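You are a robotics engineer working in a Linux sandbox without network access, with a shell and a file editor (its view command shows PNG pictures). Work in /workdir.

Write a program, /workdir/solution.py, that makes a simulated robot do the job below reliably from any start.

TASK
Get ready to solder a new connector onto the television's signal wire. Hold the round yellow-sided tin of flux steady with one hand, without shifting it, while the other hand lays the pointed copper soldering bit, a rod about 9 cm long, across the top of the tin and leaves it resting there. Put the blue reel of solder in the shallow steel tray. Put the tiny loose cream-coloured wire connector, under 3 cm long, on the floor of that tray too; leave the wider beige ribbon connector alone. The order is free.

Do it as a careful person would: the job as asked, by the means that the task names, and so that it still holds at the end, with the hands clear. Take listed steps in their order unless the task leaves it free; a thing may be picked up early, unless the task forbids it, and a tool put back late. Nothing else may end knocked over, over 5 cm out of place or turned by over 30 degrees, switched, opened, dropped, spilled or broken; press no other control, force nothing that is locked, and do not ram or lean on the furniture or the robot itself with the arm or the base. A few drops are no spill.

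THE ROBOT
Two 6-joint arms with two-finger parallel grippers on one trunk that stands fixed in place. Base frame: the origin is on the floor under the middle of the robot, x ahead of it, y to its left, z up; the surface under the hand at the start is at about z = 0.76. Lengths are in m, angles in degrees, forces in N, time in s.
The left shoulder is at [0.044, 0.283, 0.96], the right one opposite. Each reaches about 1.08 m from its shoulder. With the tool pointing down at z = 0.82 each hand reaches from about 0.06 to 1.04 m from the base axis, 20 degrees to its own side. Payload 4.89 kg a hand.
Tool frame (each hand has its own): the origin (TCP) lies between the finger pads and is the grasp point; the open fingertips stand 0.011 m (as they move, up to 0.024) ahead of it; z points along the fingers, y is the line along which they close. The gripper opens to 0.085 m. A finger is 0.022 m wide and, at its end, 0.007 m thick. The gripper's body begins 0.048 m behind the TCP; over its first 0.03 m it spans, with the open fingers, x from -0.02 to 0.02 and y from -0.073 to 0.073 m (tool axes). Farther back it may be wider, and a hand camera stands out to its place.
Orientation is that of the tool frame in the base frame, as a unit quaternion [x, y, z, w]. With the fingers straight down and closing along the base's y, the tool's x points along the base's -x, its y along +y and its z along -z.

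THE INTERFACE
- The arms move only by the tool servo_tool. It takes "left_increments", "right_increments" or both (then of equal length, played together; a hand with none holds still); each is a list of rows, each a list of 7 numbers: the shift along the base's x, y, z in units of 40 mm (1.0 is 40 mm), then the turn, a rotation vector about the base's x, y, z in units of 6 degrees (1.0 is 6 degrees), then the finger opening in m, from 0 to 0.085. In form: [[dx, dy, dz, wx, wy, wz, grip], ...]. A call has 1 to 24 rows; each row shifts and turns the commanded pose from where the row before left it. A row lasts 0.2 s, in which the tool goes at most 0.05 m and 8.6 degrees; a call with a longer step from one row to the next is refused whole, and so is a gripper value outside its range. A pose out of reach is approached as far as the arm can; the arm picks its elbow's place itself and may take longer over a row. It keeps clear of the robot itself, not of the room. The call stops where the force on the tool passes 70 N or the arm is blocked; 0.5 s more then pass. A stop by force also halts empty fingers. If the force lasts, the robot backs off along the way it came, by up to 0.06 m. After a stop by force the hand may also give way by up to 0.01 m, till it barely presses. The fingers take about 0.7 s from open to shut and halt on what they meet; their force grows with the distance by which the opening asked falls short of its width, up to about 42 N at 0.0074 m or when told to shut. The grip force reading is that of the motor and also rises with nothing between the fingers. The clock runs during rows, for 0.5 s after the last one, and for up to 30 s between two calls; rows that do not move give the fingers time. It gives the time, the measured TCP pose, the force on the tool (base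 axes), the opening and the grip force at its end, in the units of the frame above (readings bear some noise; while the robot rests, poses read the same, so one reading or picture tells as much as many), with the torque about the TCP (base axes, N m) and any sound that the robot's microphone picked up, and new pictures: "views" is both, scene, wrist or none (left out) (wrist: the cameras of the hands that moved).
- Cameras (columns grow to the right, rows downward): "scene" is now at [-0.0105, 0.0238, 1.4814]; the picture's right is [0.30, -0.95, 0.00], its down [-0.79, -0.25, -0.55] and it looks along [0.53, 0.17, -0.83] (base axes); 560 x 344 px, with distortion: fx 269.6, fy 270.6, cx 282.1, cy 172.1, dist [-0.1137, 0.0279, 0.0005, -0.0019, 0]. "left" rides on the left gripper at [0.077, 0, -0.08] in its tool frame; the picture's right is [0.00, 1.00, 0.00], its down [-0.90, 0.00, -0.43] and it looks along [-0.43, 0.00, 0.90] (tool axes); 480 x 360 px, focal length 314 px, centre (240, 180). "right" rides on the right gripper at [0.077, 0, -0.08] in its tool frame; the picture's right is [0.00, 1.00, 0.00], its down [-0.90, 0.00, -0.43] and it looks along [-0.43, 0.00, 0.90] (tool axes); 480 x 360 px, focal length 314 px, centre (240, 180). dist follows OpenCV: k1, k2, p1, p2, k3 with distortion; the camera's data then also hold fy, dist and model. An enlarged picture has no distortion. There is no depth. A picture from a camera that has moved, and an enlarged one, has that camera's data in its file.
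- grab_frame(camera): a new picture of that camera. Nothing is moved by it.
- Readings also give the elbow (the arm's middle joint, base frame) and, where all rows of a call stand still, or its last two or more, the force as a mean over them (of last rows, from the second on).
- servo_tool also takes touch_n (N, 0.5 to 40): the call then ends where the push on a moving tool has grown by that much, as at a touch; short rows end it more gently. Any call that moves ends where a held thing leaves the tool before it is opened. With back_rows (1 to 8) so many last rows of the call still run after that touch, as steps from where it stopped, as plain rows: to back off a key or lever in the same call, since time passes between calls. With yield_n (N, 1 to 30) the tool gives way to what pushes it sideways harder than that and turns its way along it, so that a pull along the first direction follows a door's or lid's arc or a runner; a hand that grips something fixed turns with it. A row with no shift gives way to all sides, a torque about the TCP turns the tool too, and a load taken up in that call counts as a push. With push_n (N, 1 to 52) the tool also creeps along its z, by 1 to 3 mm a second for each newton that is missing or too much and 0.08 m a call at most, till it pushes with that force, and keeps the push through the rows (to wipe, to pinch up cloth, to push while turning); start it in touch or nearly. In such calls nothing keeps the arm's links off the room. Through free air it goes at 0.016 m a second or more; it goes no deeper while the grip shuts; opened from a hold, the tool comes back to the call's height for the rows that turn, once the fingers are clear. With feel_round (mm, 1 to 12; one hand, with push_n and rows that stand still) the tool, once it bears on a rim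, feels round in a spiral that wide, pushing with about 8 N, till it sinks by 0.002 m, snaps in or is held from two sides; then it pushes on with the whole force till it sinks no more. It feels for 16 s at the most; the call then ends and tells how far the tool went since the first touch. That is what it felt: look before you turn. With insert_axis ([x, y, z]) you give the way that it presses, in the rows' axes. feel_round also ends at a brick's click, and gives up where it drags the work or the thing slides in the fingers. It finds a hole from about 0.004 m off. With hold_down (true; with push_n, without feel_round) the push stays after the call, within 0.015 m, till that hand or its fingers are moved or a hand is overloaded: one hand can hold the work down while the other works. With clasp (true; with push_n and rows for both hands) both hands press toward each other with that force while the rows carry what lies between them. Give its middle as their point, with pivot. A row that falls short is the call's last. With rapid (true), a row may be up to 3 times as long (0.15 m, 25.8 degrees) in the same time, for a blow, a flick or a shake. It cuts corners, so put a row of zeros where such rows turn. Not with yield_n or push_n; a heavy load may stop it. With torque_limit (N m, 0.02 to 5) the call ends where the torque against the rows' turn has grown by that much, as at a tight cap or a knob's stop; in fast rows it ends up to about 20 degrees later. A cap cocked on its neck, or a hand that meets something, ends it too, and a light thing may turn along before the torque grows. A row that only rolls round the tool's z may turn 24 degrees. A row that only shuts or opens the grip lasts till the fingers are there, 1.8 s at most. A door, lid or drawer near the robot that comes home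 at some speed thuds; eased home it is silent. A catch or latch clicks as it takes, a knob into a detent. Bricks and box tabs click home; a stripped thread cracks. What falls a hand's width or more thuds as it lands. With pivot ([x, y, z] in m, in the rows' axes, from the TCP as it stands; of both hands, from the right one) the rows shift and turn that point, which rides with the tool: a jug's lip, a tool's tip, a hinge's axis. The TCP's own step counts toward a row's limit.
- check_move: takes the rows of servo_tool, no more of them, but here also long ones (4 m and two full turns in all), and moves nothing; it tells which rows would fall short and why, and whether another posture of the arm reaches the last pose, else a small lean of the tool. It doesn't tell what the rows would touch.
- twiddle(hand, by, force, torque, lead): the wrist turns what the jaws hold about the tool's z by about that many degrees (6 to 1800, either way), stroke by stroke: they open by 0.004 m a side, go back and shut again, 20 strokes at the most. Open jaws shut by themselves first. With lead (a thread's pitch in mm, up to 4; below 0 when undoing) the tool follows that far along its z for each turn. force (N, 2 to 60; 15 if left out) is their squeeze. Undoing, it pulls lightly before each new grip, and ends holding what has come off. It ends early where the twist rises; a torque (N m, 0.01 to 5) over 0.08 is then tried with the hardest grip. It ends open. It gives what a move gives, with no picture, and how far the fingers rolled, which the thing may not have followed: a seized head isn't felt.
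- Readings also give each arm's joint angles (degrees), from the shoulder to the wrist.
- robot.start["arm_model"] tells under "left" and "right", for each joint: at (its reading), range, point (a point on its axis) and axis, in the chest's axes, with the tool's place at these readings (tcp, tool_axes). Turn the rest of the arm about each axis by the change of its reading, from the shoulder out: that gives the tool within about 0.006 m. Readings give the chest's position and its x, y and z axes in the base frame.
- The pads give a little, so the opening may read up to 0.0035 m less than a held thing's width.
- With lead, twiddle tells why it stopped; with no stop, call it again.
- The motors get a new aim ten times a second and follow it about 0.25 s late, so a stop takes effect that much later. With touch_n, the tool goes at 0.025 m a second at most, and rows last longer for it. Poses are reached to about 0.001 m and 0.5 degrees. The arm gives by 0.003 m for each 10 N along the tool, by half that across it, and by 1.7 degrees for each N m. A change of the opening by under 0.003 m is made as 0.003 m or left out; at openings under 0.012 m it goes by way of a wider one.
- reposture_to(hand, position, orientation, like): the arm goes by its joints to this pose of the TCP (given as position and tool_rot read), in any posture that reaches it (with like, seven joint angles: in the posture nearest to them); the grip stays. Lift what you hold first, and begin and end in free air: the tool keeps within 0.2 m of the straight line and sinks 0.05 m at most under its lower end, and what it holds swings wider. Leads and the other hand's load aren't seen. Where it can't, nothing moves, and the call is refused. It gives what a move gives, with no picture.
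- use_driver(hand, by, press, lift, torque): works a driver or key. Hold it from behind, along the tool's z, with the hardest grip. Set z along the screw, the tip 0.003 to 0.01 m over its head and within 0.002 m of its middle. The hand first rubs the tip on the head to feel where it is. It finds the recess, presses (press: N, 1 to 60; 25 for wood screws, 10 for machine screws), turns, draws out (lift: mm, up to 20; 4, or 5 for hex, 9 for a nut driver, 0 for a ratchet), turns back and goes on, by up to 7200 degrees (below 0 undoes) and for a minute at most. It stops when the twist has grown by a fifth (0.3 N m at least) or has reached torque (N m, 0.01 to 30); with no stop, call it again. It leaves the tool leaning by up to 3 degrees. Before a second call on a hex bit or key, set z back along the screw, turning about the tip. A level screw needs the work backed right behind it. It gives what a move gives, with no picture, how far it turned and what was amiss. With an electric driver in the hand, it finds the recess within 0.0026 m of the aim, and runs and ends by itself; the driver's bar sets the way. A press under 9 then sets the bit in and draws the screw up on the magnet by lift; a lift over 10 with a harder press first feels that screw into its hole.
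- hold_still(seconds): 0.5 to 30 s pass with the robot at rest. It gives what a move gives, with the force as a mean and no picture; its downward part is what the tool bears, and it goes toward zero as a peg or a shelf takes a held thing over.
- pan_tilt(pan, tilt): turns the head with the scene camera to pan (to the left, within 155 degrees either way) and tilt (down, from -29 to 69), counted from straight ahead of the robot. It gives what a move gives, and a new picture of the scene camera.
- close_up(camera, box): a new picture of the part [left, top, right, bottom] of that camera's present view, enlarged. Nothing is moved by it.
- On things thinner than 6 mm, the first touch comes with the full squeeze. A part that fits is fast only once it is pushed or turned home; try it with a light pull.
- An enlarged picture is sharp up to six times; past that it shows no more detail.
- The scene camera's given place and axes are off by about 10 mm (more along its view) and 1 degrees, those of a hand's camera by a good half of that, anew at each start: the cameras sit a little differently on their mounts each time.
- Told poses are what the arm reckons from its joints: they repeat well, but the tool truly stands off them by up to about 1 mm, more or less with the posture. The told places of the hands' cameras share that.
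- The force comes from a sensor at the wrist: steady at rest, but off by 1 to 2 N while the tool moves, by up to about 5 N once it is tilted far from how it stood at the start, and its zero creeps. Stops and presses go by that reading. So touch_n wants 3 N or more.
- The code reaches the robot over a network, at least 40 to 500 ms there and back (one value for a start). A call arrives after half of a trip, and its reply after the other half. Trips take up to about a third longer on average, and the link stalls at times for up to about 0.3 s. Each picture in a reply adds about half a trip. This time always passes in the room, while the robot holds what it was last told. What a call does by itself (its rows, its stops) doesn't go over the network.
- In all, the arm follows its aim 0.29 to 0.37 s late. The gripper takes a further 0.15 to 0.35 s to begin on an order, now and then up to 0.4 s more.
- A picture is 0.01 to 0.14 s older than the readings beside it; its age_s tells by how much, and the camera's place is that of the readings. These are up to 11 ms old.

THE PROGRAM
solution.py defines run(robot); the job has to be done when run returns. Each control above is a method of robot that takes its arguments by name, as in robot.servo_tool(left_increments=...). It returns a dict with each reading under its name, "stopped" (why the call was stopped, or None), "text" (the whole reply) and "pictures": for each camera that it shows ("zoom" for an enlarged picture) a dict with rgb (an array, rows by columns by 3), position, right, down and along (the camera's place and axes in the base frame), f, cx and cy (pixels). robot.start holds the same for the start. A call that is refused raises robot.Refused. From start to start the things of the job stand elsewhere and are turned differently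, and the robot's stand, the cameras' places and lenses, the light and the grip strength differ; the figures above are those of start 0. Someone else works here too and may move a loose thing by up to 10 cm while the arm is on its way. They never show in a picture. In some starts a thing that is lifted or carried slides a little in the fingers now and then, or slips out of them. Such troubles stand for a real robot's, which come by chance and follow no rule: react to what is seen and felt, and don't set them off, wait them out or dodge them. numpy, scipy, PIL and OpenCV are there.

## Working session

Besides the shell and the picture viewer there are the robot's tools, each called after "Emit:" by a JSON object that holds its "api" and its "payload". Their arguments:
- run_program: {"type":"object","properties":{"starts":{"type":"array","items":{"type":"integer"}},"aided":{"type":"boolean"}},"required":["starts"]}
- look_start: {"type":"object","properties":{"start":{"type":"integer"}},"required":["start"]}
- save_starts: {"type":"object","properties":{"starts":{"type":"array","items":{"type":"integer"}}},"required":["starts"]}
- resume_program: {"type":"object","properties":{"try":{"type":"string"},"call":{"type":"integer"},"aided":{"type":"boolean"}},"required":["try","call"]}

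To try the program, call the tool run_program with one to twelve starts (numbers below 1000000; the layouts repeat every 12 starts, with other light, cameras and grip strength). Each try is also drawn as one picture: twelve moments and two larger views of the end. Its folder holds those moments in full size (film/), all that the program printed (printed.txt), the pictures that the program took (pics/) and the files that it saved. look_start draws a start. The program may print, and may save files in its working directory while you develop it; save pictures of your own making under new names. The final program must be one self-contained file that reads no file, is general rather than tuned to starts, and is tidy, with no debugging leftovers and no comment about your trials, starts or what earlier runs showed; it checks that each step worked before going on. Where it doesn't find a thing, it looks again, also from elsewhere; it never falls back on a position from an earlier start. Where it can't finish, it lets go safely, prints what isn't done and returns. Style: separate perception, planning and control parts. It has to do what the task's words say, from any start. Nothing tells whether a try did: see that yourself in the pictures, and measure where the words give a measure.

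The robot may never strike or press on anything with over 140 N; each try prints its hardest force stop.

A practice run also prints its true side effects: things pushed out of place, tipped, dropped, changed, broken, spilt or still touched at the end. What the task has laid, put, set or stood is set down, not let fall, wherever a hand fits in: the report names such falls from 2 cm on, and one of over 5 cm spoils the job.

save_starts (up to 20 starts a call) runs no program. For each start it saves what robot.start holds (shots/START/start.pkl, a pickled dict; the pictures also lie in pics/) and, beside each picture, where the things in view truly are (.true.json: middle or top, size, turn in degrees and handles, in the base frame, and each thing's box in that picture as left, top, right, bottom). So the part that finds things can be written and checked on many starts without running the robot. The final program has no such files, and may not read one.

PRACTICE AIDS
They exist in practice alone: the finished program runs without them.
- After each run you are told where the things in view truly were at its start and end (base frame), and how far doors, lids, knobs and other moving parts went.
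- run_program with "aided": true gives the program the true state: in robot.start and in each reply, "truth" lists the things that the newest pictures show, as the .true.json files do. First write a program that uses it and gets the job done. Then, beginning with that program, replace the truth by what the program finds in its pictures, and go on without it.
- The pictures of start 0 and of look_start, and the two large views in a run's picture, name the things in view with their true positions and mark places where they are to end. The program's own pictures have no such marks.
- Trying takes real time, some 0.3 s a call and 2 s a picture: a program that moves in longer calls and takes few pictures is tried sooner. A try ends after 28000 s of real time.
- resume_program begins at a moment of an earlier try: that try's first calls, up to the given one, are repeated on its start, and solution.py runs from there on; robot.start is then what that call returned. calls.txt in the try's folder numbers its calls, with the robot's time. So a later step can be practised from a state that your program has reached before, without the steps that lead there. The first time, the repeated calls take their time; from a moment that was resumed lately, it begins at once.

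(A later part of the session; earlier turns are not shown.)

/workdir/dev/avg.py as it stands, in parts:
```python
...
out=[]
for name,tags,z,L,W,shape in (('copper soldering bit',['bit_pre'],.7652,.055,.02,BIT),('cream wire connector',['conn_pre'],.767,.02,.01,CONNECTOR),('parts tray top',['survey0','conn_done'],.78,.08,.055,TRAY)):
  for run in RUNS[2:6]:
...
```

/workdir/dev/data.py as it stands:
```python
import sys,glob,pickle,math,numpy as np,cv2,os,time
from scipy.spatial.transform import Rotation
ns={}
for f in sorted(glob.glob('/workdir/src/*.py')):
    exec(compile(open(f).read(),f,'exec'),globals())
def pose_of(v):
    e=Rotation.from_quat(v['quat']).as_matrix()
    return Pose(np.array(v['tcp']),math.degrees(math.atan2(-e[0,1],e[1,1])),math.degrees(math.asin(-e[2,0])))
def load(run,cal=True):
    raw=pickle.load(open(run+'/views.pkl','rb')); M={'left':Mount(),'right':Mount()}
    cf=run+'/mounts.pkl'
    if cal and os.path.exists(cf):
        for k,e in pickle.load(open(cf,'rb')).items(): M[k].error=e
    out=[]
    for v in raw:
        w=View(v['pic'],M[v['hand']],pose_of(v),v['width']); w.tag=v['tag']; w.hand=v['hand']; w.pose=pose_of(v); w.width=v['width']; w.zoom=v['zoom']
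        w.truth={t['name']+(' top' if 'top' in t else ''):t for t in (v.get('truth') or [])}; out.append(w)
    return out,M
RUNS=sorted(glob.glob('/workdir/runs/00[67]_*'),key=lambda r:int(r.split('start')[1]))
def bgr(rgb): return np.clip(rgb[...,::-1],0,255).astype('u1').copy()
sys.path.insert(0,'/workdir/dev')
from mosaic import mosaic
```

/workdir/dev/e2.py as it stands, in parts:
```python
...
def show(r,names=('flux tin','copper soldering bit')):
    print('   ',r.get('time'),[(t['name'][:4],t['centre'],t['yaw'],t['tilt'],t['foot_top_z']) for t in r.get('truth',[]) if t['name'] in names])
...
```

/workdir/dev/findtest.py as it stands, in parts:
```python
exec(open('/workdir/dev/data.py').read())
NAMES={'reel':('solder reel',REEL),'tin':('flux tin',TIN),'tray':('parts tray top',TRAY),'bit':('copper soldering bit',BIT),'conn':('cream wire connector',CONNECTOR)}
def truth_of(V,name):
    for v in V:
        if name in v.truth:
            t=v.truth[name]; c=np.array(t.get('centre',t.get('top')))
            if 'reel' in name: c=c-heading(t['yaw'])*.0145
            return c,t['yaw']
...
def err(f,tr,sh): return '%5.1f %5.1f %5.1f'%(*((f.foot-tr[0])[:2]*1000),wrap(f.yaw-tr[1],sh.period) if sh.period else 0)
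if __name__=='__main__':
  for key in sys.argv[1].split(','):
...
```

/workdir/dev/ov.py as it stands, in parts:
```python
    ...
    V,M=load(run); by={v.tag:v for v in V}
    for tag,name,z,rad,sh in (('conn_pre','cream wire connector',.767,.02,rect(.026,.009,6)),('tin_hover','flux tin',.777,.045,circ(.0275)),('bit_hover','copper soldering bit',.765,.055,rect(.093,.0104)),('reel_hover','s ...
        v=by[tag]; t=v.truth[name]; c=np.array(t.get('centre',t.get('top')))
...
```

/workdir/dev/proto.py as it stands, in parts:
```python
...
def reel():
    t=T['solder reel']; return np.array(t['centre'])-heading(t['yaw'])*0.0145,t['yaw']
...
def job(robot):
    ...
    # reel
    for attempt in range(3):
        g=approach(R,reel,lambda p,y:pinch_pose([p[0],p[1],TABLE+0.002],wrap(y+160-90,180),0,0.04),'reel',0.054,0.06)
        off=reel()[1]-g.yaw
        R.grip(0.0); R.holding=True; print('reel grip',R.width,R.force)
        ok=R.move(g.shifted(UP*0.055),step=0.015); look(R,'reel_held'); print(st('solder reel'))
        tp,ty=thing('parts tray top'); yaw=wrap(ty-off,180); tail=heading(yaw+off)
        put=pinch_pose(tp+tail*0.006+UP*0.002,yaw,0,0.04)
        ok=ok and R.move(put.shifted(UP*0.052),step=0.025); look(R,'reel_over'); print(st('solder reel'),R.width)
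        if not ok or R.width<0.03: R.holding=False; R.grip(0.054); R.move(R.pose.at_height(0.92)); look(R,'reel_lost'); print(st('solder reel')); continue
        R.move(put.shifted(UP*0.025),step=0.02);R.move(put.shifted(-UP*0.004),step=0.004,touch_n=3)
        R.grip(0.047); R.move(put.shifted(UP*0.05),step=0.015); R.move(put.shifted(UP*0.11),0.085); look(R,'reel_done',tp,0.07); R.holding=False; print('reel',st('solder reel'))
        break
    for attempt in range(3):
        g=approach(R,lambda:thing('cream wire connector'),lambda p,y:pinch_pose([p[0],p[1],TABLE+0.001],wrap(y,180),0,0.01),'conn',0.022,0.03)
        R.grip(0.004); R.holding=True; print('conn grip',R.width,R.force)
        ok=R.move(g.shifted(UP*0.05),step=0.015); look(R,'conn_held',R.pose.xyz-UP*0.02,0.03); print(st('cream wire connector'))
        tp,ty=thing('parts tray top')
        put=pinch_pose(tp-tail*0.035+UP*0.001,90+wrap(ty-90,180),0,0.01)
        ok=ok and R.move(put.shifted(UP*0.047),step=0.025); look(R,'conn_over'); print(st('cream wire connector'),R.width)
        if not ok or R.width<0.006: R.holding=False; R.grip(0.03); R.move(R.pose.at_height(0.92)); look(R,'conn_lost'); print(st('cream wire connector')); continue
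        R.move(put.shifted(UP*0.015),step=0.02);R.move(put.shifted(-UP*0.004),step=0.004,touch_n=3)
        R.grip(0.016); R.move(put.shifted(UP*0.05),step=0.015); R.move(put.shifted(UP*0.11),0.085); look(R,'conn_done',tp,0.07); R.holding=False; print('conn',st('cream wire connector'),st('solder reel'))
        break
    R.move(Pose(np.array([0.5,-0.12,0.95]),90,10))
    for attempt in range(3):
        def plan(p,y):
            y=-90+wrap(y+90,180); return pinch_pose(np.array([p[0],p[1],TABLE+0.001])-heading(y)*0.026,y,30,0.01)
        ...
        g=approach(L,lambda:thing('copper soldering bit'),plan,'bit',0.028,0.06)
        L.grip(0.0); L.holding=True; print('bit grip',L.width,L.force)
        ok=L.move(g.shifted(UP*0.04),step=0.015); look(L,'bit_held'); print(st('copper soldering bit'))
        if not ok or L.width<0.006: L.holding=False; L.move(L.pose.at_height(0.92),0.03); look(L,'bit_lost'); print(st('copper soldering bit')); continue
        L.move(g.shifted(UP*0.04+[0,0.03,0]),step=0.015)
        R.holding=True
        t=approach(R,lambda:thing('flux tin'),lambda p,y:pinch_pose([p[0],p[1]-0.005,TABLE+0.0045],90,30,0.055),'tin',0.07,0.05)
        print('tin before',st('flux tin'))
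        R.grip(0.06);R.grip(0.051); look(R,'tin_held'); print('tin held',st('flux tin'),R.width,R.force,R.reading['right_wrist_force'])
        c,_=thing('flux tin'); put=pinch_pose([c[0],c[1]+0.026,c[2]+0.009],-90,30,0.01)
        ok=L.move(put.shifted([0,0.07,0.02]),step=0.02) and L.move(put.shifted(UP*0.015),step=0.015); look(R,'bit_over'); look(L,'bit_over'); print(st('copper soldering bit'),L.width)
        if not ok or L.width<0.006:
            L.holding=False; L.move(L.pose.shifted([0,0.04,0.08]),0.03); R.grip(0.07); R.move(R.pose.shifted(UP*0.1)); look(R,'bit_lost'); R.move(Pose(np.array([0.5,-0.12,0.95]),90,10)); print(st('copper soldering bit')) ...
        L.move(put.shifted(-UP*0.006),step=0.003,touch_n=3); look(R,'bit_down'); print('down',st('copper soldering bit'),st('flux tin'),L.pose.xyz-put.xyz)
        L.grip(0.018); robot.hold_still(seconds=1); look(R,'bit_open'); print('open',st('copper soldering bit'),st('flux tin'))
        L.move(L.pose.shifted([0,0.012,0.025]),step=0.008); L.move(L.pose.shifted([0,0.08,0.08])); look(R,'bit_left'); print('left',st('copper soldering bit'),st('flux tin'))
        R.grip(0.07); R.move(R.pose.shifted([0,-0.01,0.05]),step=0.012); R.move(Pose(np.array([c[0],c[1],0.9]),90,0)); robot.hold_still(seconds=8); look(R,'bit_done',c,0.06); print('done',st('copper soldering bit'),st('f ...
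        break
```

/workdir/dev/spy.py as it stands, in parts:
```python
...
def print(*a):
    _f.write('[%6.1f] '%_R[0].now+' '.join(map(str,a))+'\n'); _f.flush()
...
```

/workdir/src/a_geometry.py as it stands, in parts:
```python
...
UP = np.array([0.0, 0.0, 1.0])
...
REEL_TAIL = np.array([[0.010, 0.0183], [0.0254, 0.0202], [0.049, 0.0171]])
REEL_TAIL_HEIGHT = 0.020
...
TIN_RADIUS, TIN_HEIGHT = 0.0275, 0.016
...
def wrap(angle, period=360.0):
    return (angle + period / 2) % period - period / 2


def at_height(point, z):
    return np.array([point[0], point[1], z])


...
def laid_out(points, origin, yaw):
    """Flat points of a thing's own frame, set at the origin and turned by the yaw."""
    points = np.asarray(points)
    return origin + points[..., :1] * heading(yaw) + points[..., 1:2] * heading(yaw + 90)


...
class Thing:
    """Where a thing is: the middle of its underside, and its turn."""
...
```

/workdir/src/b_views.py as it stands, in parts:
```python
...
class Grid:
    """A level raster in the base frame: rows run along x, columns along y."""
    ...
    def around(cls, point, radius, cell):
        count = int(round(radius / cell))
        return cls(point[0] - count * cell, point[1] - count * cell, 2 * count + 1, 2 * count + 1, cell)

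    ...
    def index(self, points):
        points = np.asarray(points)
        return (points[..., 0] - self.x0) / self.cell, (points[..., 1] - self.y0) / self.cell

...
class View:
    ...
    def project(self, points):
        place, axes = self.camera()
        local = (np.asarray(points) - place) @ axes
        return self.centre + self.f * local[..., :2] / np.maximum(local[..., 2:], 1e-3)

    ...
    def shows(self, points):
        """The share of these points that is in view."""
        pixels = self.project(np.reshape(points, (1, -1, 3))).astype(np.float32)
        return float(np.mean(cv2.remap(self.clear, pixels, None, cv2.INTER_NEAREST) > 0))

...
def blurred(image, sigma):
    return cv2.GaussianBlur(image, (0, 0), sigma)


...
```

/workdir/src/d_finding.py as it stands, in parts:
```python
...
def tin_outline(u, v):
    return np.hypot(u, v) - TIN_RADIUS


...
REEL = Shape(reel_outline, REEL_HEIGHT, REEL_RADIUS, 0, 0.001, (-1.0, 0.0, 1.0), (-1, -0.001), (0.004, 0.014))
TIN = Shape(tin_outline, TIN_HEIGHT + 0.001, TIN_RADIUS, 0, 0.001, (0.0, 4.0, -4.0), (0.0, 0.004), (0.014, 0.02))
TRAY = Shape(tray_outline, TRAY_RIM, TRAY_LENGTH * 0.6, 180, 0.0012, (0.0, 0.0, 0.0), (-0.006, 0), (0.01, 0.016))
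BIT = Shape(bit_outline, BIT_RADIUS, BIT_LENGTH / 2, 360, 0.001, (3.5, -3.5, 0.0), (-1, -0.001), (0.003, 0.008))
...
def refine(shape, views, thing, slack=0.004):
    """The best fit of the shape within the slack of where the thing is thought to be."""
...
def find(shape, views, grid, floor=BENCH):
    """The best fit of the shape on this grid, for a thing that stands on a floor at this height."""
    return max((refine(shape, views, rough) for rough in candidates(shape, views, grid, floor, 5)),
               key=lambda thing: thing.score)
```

```bash
cd /workdir && export OMP_NUM_THREADS=1; (timeout 500 python3 dev/findtest.py reel,tin,tray,bit,conn runs/012_start1[4-8] > /tmp/a.txt &) ; cat > dev/closetest.py <<'E'
src=open('/workdir/dev/findtest.py').read(); exec(src[:src.index("if __name__")])
for key,tags in (('reel',['reel_hover','reel_pre','reel_done']),('tin',['tin_hover','tin_pre','tin_held','bit_done']),('tray',['reel_over','reel_done','conn_over','conn_done']),('bit',['bit_hover','bit_pre','bit_done']),('conn',['conn_hover','conn_pre','conn_done'])):
    if key not in sys.argv[1].split(','): continue
    name,sh=NAMES[key]; R={t:[] for t in tags}
    for run in RUNS:
        V,M=load(run)
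        for tag in tags:
            v=[v for v in V if v.tag==tag][-1]; tr=truth_of([v],name)
            if tr is None: continue
            floor=0.763 if 'done' in tag and key in('reel','conn') else (0.777 if tag=='bit_done' and key=='bit' else 0.76)
            f=find(sh,[v],Grid.around(tr[0],sh.margin+0.05,sh.cell),floor)
            R[tag].append([*((f.foot-tr[0])[:2]*1000),wrap(f.yaw-tr[1],sh.period) if sh.period else 0,f.score,*INFO[f.score]])
    for tag in tags:
        a=np.array(R[tag]); print(key,tag,'mean',a[:,:3].mean(0).round(1),'max',np.abs(a[:,:3]).max(0).round(1),'score',a[:,3].min().round(2),a[:,3].max().round(2),'e',a[:,4].min().round(2),'c',a[:,5].min().round(2),a[:,5].max().round(2),flush=True)
E
timeout 500 python3 dev/closetest.py reel,tin,tray,bit,conn; sleep 45; cat /tmp/a.txt
```

```text
reel reel_hover mean [-0.  -0.1  0. ] max [1.2 1.7 0. ] score 0.66 0.75 e 0.69 c 0.94 1.45
reel reel_pre mean [-0.1 -0.1  0. ] max [1.4 1.7 0. ] score 0.5 0.75 e 0.68 c 0.68 1.46
reel reel_done mean [ 0.4 -0.5  0. ] max [1.3 1.7 0. ] score 0.45 0.7 e 0.66 c 0.64 0.99
tin tin_hover mean [ 0.1 -2.   0. ] max [2. 3. 0.] score 0.43 0.6 e 0.55 c 0.75 1.22
tin tin_pre mean [ 0.  -3.2  0. ] max [1.1 4.6 0. ] score 0.53 0.66 e 0.53 c 0.97 1.44
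tin tin_held mean [ 0.8 -8.1  0. ] max [ 4.8 11.2  0. ] score 0.46 0.7 e 0.46 c 1.16 2.18
tin bit_done mean [ 0.2 -0.7  0. ] max [1.2 1.9 0. ] score 0.06 0.17 e 0.38 c 0.16 0.46
tray reel_over mean [-1.8 -0.8 -0.5] max [4.7 1.9 1.8] score 0.52 0.62 e 0.52 c 0.0 0.0
tray reel_done mean [-1.1 -0.9 -0. ] max [2.6 2.  1.1] score 0.66 0.71 e 0.66 c 0.0 0.0
tray conn_over mean [ 0.1 -1.3  0.3] max [2.  3.4 0.9] score 0.67 0.76 e 0.67 c 0.0 0.0
tray conn_done mean [ 0.2 -1.2  0.1] max [2.  2.9 0.4] score 0.7 0.75 e 0.7 c 0.0 0.0
bit bit_hover mean [-0.   1.2  0.2] max [0.7 3.1 0.5] score 0.7 0.74 e 0.7 c 1.24 1.31
bit bit_pre mean [-0.1  1.9  0.2] max [0.6 3.8 0.5] score 0.7 0.72 e 0.7 c 1.23 1.28
bit bit_done mean [ 0.   1.1 -0.1] max [1.1 3.  0.7] score 0.53 0.66 e 0.53 c 1.13 1.32
conn conn_hover mean [0. 0. 0.] max [0.8 1.4 1.5] score 0.55 0.61 e 0.55 c 0.94 1.66
conn conn_pre mean [ 0.1 -0.   0. ] max [0.8 1.5 1.5] score 0.53 0.61 e 0.56 c 0.91 1.76
conn conn_done mean [ 0.1  0.5 -0.4] max [0.8 2.1 1.1] score 0.47 0.6 e 0.54 c 0.82 1.15
reel start14   0.7   0.6   0.0 score 0.68 (e 0.68 c 1.05) 1.6s | next 0.03 (e 0.11 c 0.28) [0.594 0.252]
reel start15  -0.3  -0.4   0.0 score 0.67 (e 0.67 c 1.13) 1.5s | next 0.03 (e 0.11 c 0.27) [0.591 0.303]
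reel start16  -1.2  -0.5   0.0 score 0.69 (e 0.69 c 1.22) 2.0s | next 0.04 (e 0.11 c 0.37) [0.943 0.032]
reel start17  -1.2  -0.4   0.0 score 0.69 (e 0.69 c 1.08) 2.2s | next 0.04 (e 0.12 c 0.35) [0.944 0.032]
reel start18  -1.2   0.5   0.0 score 0.67 (e 0.67 c 1.09) 1.9s | next 0.03 (e 0.09 c 0.32) [ 0.898 -0.017]
tin start14  -0.3   1.3   0.0 score 0.28 (e 0.54 c 0.51) 1.8s | next 0.21 (e 0.23 c 0.90) [ 0.801 -0.088]
tin start15  -1.0  -0.8   0.0 score 0.30 (e 0.56 c 0.53) 1.6s | next 0.20 (e 0.21 c 0.97) [ 0.801 -0.04 ]
tin start16  -1.0   0.4   0.0 score 0.27 (e 0.54 c 0.49) 1.8s | next 0.24 (e 0.25 c 0.98) [ 0.853 -0.04 ]
tin start17  -1.3   0.4   0.0 score 0.33 (e 0.54 c 0.60) 1.8s | next 0.21 (e 0.21 c 1.03) [ 0.851 -0.039]
tin start18  -2.0   1.0   0.0 score 0.27 (e 0.49 c 0.55) 1.7s | next 0.20 (e 0.20 c 0.98) [ 0.8   -0.089]
tray start14  -1.6   1.8   0.3 score 0.68 (e 0.68 c 0.00) 3.3s | next 0.31 (e 0.31 c 0.00) [ 0.812 -0.103]
tray start15  -3.0  -2.0   0.3 score 0.60 (e 0.60 c 0.00) 3.0s | next 0.42 (e 0.42 c 0.00) [ 0.894 -0.277]
tray start16  -1.7  -1.0   0.3 score 0.59 (e 0.59 c 0.00) 2.6s | next 0.46 (e 0.46 c 0.00) [ 0.939 -0.275]
tray start17  -2.9  -1.2   0.3 score 0.60 (e 0.60 c 0.00) 2.1s | next 0.42 (e 0.42 c 0.00) [ 0.94  -0.276]
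tray start18  -3.7  -0.9   0.3 score 0.57 (e 0.57 c 0.00) 2.2s | next 0.34 (e 0.34 c 0.00) [ 0.811 -0.104]
bit start14  -0.1   1.4   0.4 score 0.63 (e 0.63 c 1.12) 4.4s | next 0.24 (e 0.42 c 0.56) [0.733 0.094]
bit start15  -0.8   0.5  -0.5 score 0.67 (e 0.67 c 1.17) 4.5s | next 0.28 (e 0.29 c 0.95) [ 0.455 -0.229]
bit start16  -0.6   0.4  -0.5 score 0.69 (e 0.69 c 1.17) 3.3s | next 0.25 (e 0.44 c 0.56) [0.78 0.14]
bit start17  -0.3  -0.1  -0.5 score 0.66 (e 0.66 c 1.20) 3.3s | next 0.26 (e 0.27 c 0.98) [ 0.506 -0.227]
bit start18  -1.0   1.2   0.4 score 0.66 (e 0.66 c 1.17) 3.4s | next 0.26 (e 0.44 c 0.60) [0.731 0.095]
conn start14  -0.1   0.9  -0.2 score 0.41 (e 0.41 c 1.01) 3.2s | next 0.17 (e 0.17 c 1.36) [ 0.42  -0.164]
conn start15  -1.0  -1.0  -1.3 score 0.32 (e 0.36 c 0.89) 3.1s | next 0.18 (e 0.18 c 1.47) [ 0.419 -0.115]
conn start16  -1.1   0.1  -0.8 score 0.44 (e 0.44 c 1.27) 3.0s | next 0.18 (e 0.18 c 1.22) [ 0.469 -0.114]
conn start17  -0.8  -0.4  -0.8 score 0.50 (e 0.50 c 1.14) 3.2s | next 0.17 (e 0.17 c 1.45) [ 0.469 -0.113]
conn start18  -1.1   0.1  -0.3 score 0.32 (e 0.32 c 1.06) 3.0s | next 0.20 (e 0.20 c 1.43) [ 0.418 -0.163]
```

```bash
cd /workdir && export OMP_NUM_THREADS=1; python3 - <<'E'
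p='/workdir/src/d_finding.py'; s=open(p).read()
s=s.replace('''    return np.hypot(u, v) - TIN_RADIUS
''','''    return np.hypot(u, v) - TIN_RADIUS + 0.0007
''')
s=s.replace("(0.0, 4.0, -4.0), (0.0, 0.004), (0.014, 0.02))","(0.0, 9.0, -9.0), (0.0, 0.004), (0.014, 0.02))")
s=s.replace("(0.0, 0.0, 0.0), (-0.006, 0), (0.01, 0.016))","(-8.0, 0.0, 8.0), (-0.005, 0.001), (0.01, 0.016))")
s+='''

def tail_of(reel, views):
    """The reel, turned so that its wire's end lies along the thin pale line that the views show."""
    along = np.linspace(0.016, REEL_TAIL[-1, 0], 34)
    path = np.column_stack([along, np.interp(along, *REEL_TAIL.T)])
    strips = path + np.multiply.outer(np.arange(-8, 9) * 0.0004, [0, 1])[:, None]
    yaws = np.arange(-180.0, 180.0)
    points = np.array([laid_out(strips, reel.foot + REEL_TAIL_HEIGHT * UP, yaw) for yaw in yaws])
    total = 0
    for view in views:
        pixels = view.project(points).astype(np.float32).reshape(-1, len(path), 2)
        blue = cv2.remap(blurred(np.log(view.rgb[..., 2] + 10), 0.6), pixels, None, cv2.INTER_LINEAR)
        seen = cv2.remap(view.clear, pixels, None, cv2.INTER_NEAREST) > 0
        blue, seen = blue.reshape(points.shape[:3]), seen.reshape(points.shape[:3])
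        ridge = (blue[:, 4:-4] - np.maximum(blue[:, :-8], blue[:, 8:])) * seen[:, 4:-4]
        total += np.clip(ridge / 0.2, 0, 1).mean(axis=-1).max(axis=-1)
    total = ndimage.gaussian_filter1d(total, 1.0, mode="wrap") / len(views)
    best = yaws[total.argmax()]
    rival = total[np.abs(wrap(yaws - best)) > 15].max()
    return replace(reel, yaw=best), total.max(), rival
'''
open(p,'w').write(s)
E
cat > dev/tailtest.py <<'E'
src=open('/workdir/dev/findtest.py').read(); exec(src[:src.index("if __name__")])
for run in RUNS+sorted(glob.glob('runs/012_*')):
    V,M=load(run); out=run[-7:]
    for tags in ([['survey'],['reel_hover'],['reel_pre'],['reel_done']] if '012' not in run else [['run']]):
        S=[v for v in V if any(t in v.tag for t in tags)]
        if 'reel' in tags[0]: S=S[-1:]
        tr=truth_of(S,'solder reel'); S=[v for v in S if v.shows(tr[0])]
        f=refine(REEL,S,Thing(at_height(tr[0],0.763 if 'done' in tags[0] else 0.76))); r,a,b=tail_of(f,S)
        out+=' | %s %6.1f %.2f %.2f'%(tags[0],wrap(r.yaw-tr[1]),a,b)
    print(out,flush=True)
E
(timeout 500 python3 dev/findtest.py tin,tray runs/012_* > /tmp/a.txt &); python3 dev/tailtest.py;  timeout 500 python3 dev/closetest.py tin,tray; cat /tmp/a.txt
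```

```text
_start1 | survey   -1.0 0.62 0.06 | reel_hover  121.0 0.20 0.14 | reel_pre   94.0 0.18 0.18 | reel_done    1.0 0.39 0.15
_start2 | survey    2.0 0.52 0.09 | reel_hover    2.0 0.94 0.17 | reel_pre    2.0 0.84 0.19 | reel_done    1.0 0.91 0.11
_start3 | survey    1.0 0.81 0.13 | reel_hover    1.0 0.97 0.22 | reel_pre    1.0 0.88 0.22 | reel_done    1.0 0.95 0.10
_start4 | survey    0.0 0.72 0.09 | reel_hover   -3.0 0.91 0.29 | reel_pre   -3.0 0.56 0.23 | reel_done   12.0 0.29 0.16
_start5 | survey    1.0 0.38 0.09 | reel_hover    1.0 0.94 0.21 | reel_pre    1.0 0.86 0.19 | reel_done    2.0 0.94 0.10
_start6 | survey   -2.0 0.61 0.10 | reel_hover   -1.0 0.49 0.20 | reel_pre   -2.0 0.54 0.20 | reel_done    3.0 0.30 0.14
_start7 | survey   -1.0 0.33 0.08 | reel_hover   -2.0 0.93 0.14 | reel_pre   -2.0 0.75 0.15 | reel_done    1.0 0.50 0.16
_start8 | survey   -1.0 0.94 0.08 | reel_hover   -3.0 0.53 0.25 | reel_pre   -2.0 0.42 0.24 | reel_done   -1.0 0.25 0.18
_start9 | survey   -1.0 0.88 0.09 | reel_hover   -3.0 0.41 0.19 | reel_pre   -2.0 0.49 0.17 | reel_done    1.0 0.71 0.17
start10 | survey    0.0 0.69 0.10 | reel_hover    0.0 0.96 0.24 | reel_pre    1.0 0.87 0.22 | reel_done    2.0 0.88 0.10
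start11 | survey    1.0 0.52 0.07 | reel_hover    1.0 0.95 0.15 | reel_pre    1.0 0.79 0.18 | reel_done    1.0 0.98 0.09
start12 | survey    1.0 0.41 0.11 | reel_hover    1.0 0.98 0.18 | reel_pre    1.0 0.80 0.18 | reel_done    2.0 0.97 0.09
start13 | run   -1.0 0.49 0.05
start14 | run    2.0 0.45 0.08
start15 | run    1.0 0.50 0.06
start16 | run   -2.0 0.71 0.06
start17 | run    0.0 0.41 0.07
start18 | run   -2.0 0.42 0.03
tin tin_hover mean [ 0.1 -1.   0. ] max [1.3 2.4 0. ] score 0.59 0.66 e 0.59 c 1.05 2.72
tin tin_pre mean [ 0.  -2.8  0. ] max [1.3 5.2 0. ] score 0.55 0.67 e 0.55 c 1.0 3.44
tin tin_held mean [ 0.6 -8.2  0. ] max [ 4.3 13.9  0. ] score 0.48 0.73 e 0.48 c 1.04 4.86
tin bit_done mean [ 0.4 -0.8  0. ] max [1.4 2.  0. ] score 0.17 0.45 e 0.38 c 0.43 1.04
tray reel_over mean [-1.9 -0.8 -0.7] max [4.7 1.9 1.8] score 0.52 0.62 e 0.52 c 0.97 1.49
tray reel_done mean [-1.1 -0.9 -0. ] max [2.6 2.  1.1] score 0.66 0.71 e 0.66 c 1.23 1.93
tray conn_over mean [ 0.1 -1.3  0.3] max [2.  3.4 0.9] score 0.67 0.76 e 0.67 c 1.01 2.55
tray conn_done mean [ 0.2 -1.2  0.3] max [2.  2.9 0.9] score 0.7 0.75 e 0.7 c 0.96 2.14
tin start13   0.2  -0.2   0.0 score 0.59 (e 0.59 c 1.20) 1.0s | next 0.26 (e 0.26 c 1.72) [0.804 0.01 ]
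tin start14  -0.1   1.4   0.0 score 0.55 (e 0.55 c 1.11) 0.9s | next 0.24 (e 0.24 c 1.60) [ 0.804 -0.089]
tin start15  -0.9  -1.0   0.0 score 0.54 (e 0.54 c 1.06) 0.9s | next 0.26 (e 0.26 c 1.56) [ 0.804 -0.041]
tin start16  -1.0   0.4   0.0 score 0.56 (e 0.56 c 1.02) 0.9s | next 0.26 (e 0.26 c 2.09) [ 0.853 -0.04 ]
tin start17  -1.2   0.2   0.0 score 0.55 (e 0.55 c 1.24) 0.9s | next 0.25 (e 0.25 c 1.80) [ 0.854 -0.04 ]
tin start18  -1.4   0.6   0.0 score 0.54 (e 0.54 c 1.03) 0.9s | next 0.25 (e 0.25 c 1.81) [ 0.804 -0.09 ]
tray start13   0.4  -1.4   0.3 score 0.64 (e 0.64 c 1.11) 1.6s | next 0.23 (e 0.23 c 1.09) [0.896 0.024]
tray start14  -1.6   1.8   0.3 score 0.68 (e 0.68 c 1.38) 1.6s | next 0.23 (e 0.23 c 1.18) [ 0.696 -0.217]
tray start15  -3.0  -2.0   0.3 score 0.60 (e 0.60 c 1.39) 1.6s | next 0.24 (e 0.35 c 0.67) [ 0.725 -0.291]
tray start16  -1.7  -1.0   0.3 score 0.59 (e 0.59 c 1.20) 1.6s | next 0.21 (e 0.21 c 1.01) [ 0.944 -0.024]
tray start17  -2.9  -1.2   0.3 score 0.60 (e 0.60 c 1.41) 1.6s | next 0.22 (e 0.22 c 1.07) [ 0.944 -0.024]
tray start18  -3.7  -0.9   0.3 score 0.57 (e 0.57 c 1.31) 1.6s | next 0.24 (e 0.24 c 1.00) [ 0.695 -0.217]
```

```bash
cd /workdir && python3 - <<'E'
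import pickle,numpy as np
d=pickle.load(open('shots/0/start.pkl','rb'))
print([k for k in d])
for side in ('left','right'):
    m=d['arm_model'][side]
    for k,v in m.items():
        if isinstance(v,list) and isinstance(v[0],dict):
            for j in v: print(side,j)
        else: print(side,k,v)
E
grep -h -i "stop\|lost" runs/007_start*/log.txt | head; ls runs/007_start3; grep -i "fall\|fell\|drop" -r runs/007_start3/*.txt | head -5
```

```text
['stopped', 'text', 'time', 'left_position', 'left_tool_rot', 'left_wrist_force', 'left_torque', 'left_grip_width', 'left_grasp_force', 'left_joint angles', 'left_elbow', 'right_position', 'right_tool_rot', 'right_wrist_force', 'right_torque', 'right_grip_width', 'right_grasp_force', 'right_joint angles', 'right_elbow', 'chest position', 'chest axes', 'head pan, tilt', 'pictures', 'arm_model']
left at [6.62, 7.03, 0.0, 102.98, 109.97, 90.01, 6.64]
left range [[-170.0, 170.0], [-95.0, 112.0], [0.0, 0.0], [2.0, 164.0], [-66.0, 273.0], [-170.0, 170.0], [-175.0, 175.0]]
left point [[0.06, 0.42, 0.0], [0.0441, 0.2829, 0.0], [0.0441, 0.2829, 0.0], [0.1109, 0.4071, 0.4218], [0.4768, 0.3646, 0.2877], [0.4621, 0.2385, 0.2877], [0.5614, 0.227, 0.1876]]
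left axis [[0.0, 0.0, -1.0], [0.1152, 0.9933, 0.0], [0.0, 0.0, 0.0], [0.1152, 0.9933, 0.0], [-0.1152, -0.9933, 0.0], [0.9933, -0.1152, -0.0007], [0.0006, -0.0003, 1.0]]
left slides [False, False, False, False, False, False, False]
left tcp [0.5613, 0.227, 0.0456]
left tool_axes [[-1.0, -0.0004, 0.0006], [-0.0004, 1.0, 0.0003], [-0.0006, 0.0003, -1.0]]
right at [11.16, 18.42, 0.0, 79.92, 98.31, 90.0, 11.12]
right range [[-170.0, 170.0], [-95.0, 112.0], [0.0, 0.0], [2.0, 164.0], [-66.0, 273.0], [-170.0, 170.0], [-175.0, 175.0]]
right point [[0.06, -0.42, 0.0], [0.0333, -0.2846, 0.0], [0.0333, -0.2846, 0.0], [0.1904, -0.3871, 0.4032], [0.5709, -0.312, 0.3463], [0.5464, -0.1875, 0.3463], [0.6444, -0.1681, 0.2463]]
right axis [[0.0, 0.0, 1.0], [-0.1936, 0.9811, 0.0], [0.0, 0.0, 0.0], [-0.1936, 0.9811, 0.0], [0.1936, -0.9811, 0.0], [-0.9811, -0.1936, 0.0006], [-0.0006, -0.0002, -1.0]]
right slides [False, False, False, False, False, False, False]
right tcp [0.6443, -0.1681, 0.1042]
right tool_axes [[-1.0, -0.0008, 0.0006], [-0.0008, 1.0, -0.0002], [-0.0006, -0.0002, -1.0]]
  stop right stopped in row 22 (right hand): the held thing left the tool; the commanded pose is now the measured one
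calls.txt
film
film.png
log.txt
mounts.pkl
pics
printed.txt
solution.py
views.pkl
```

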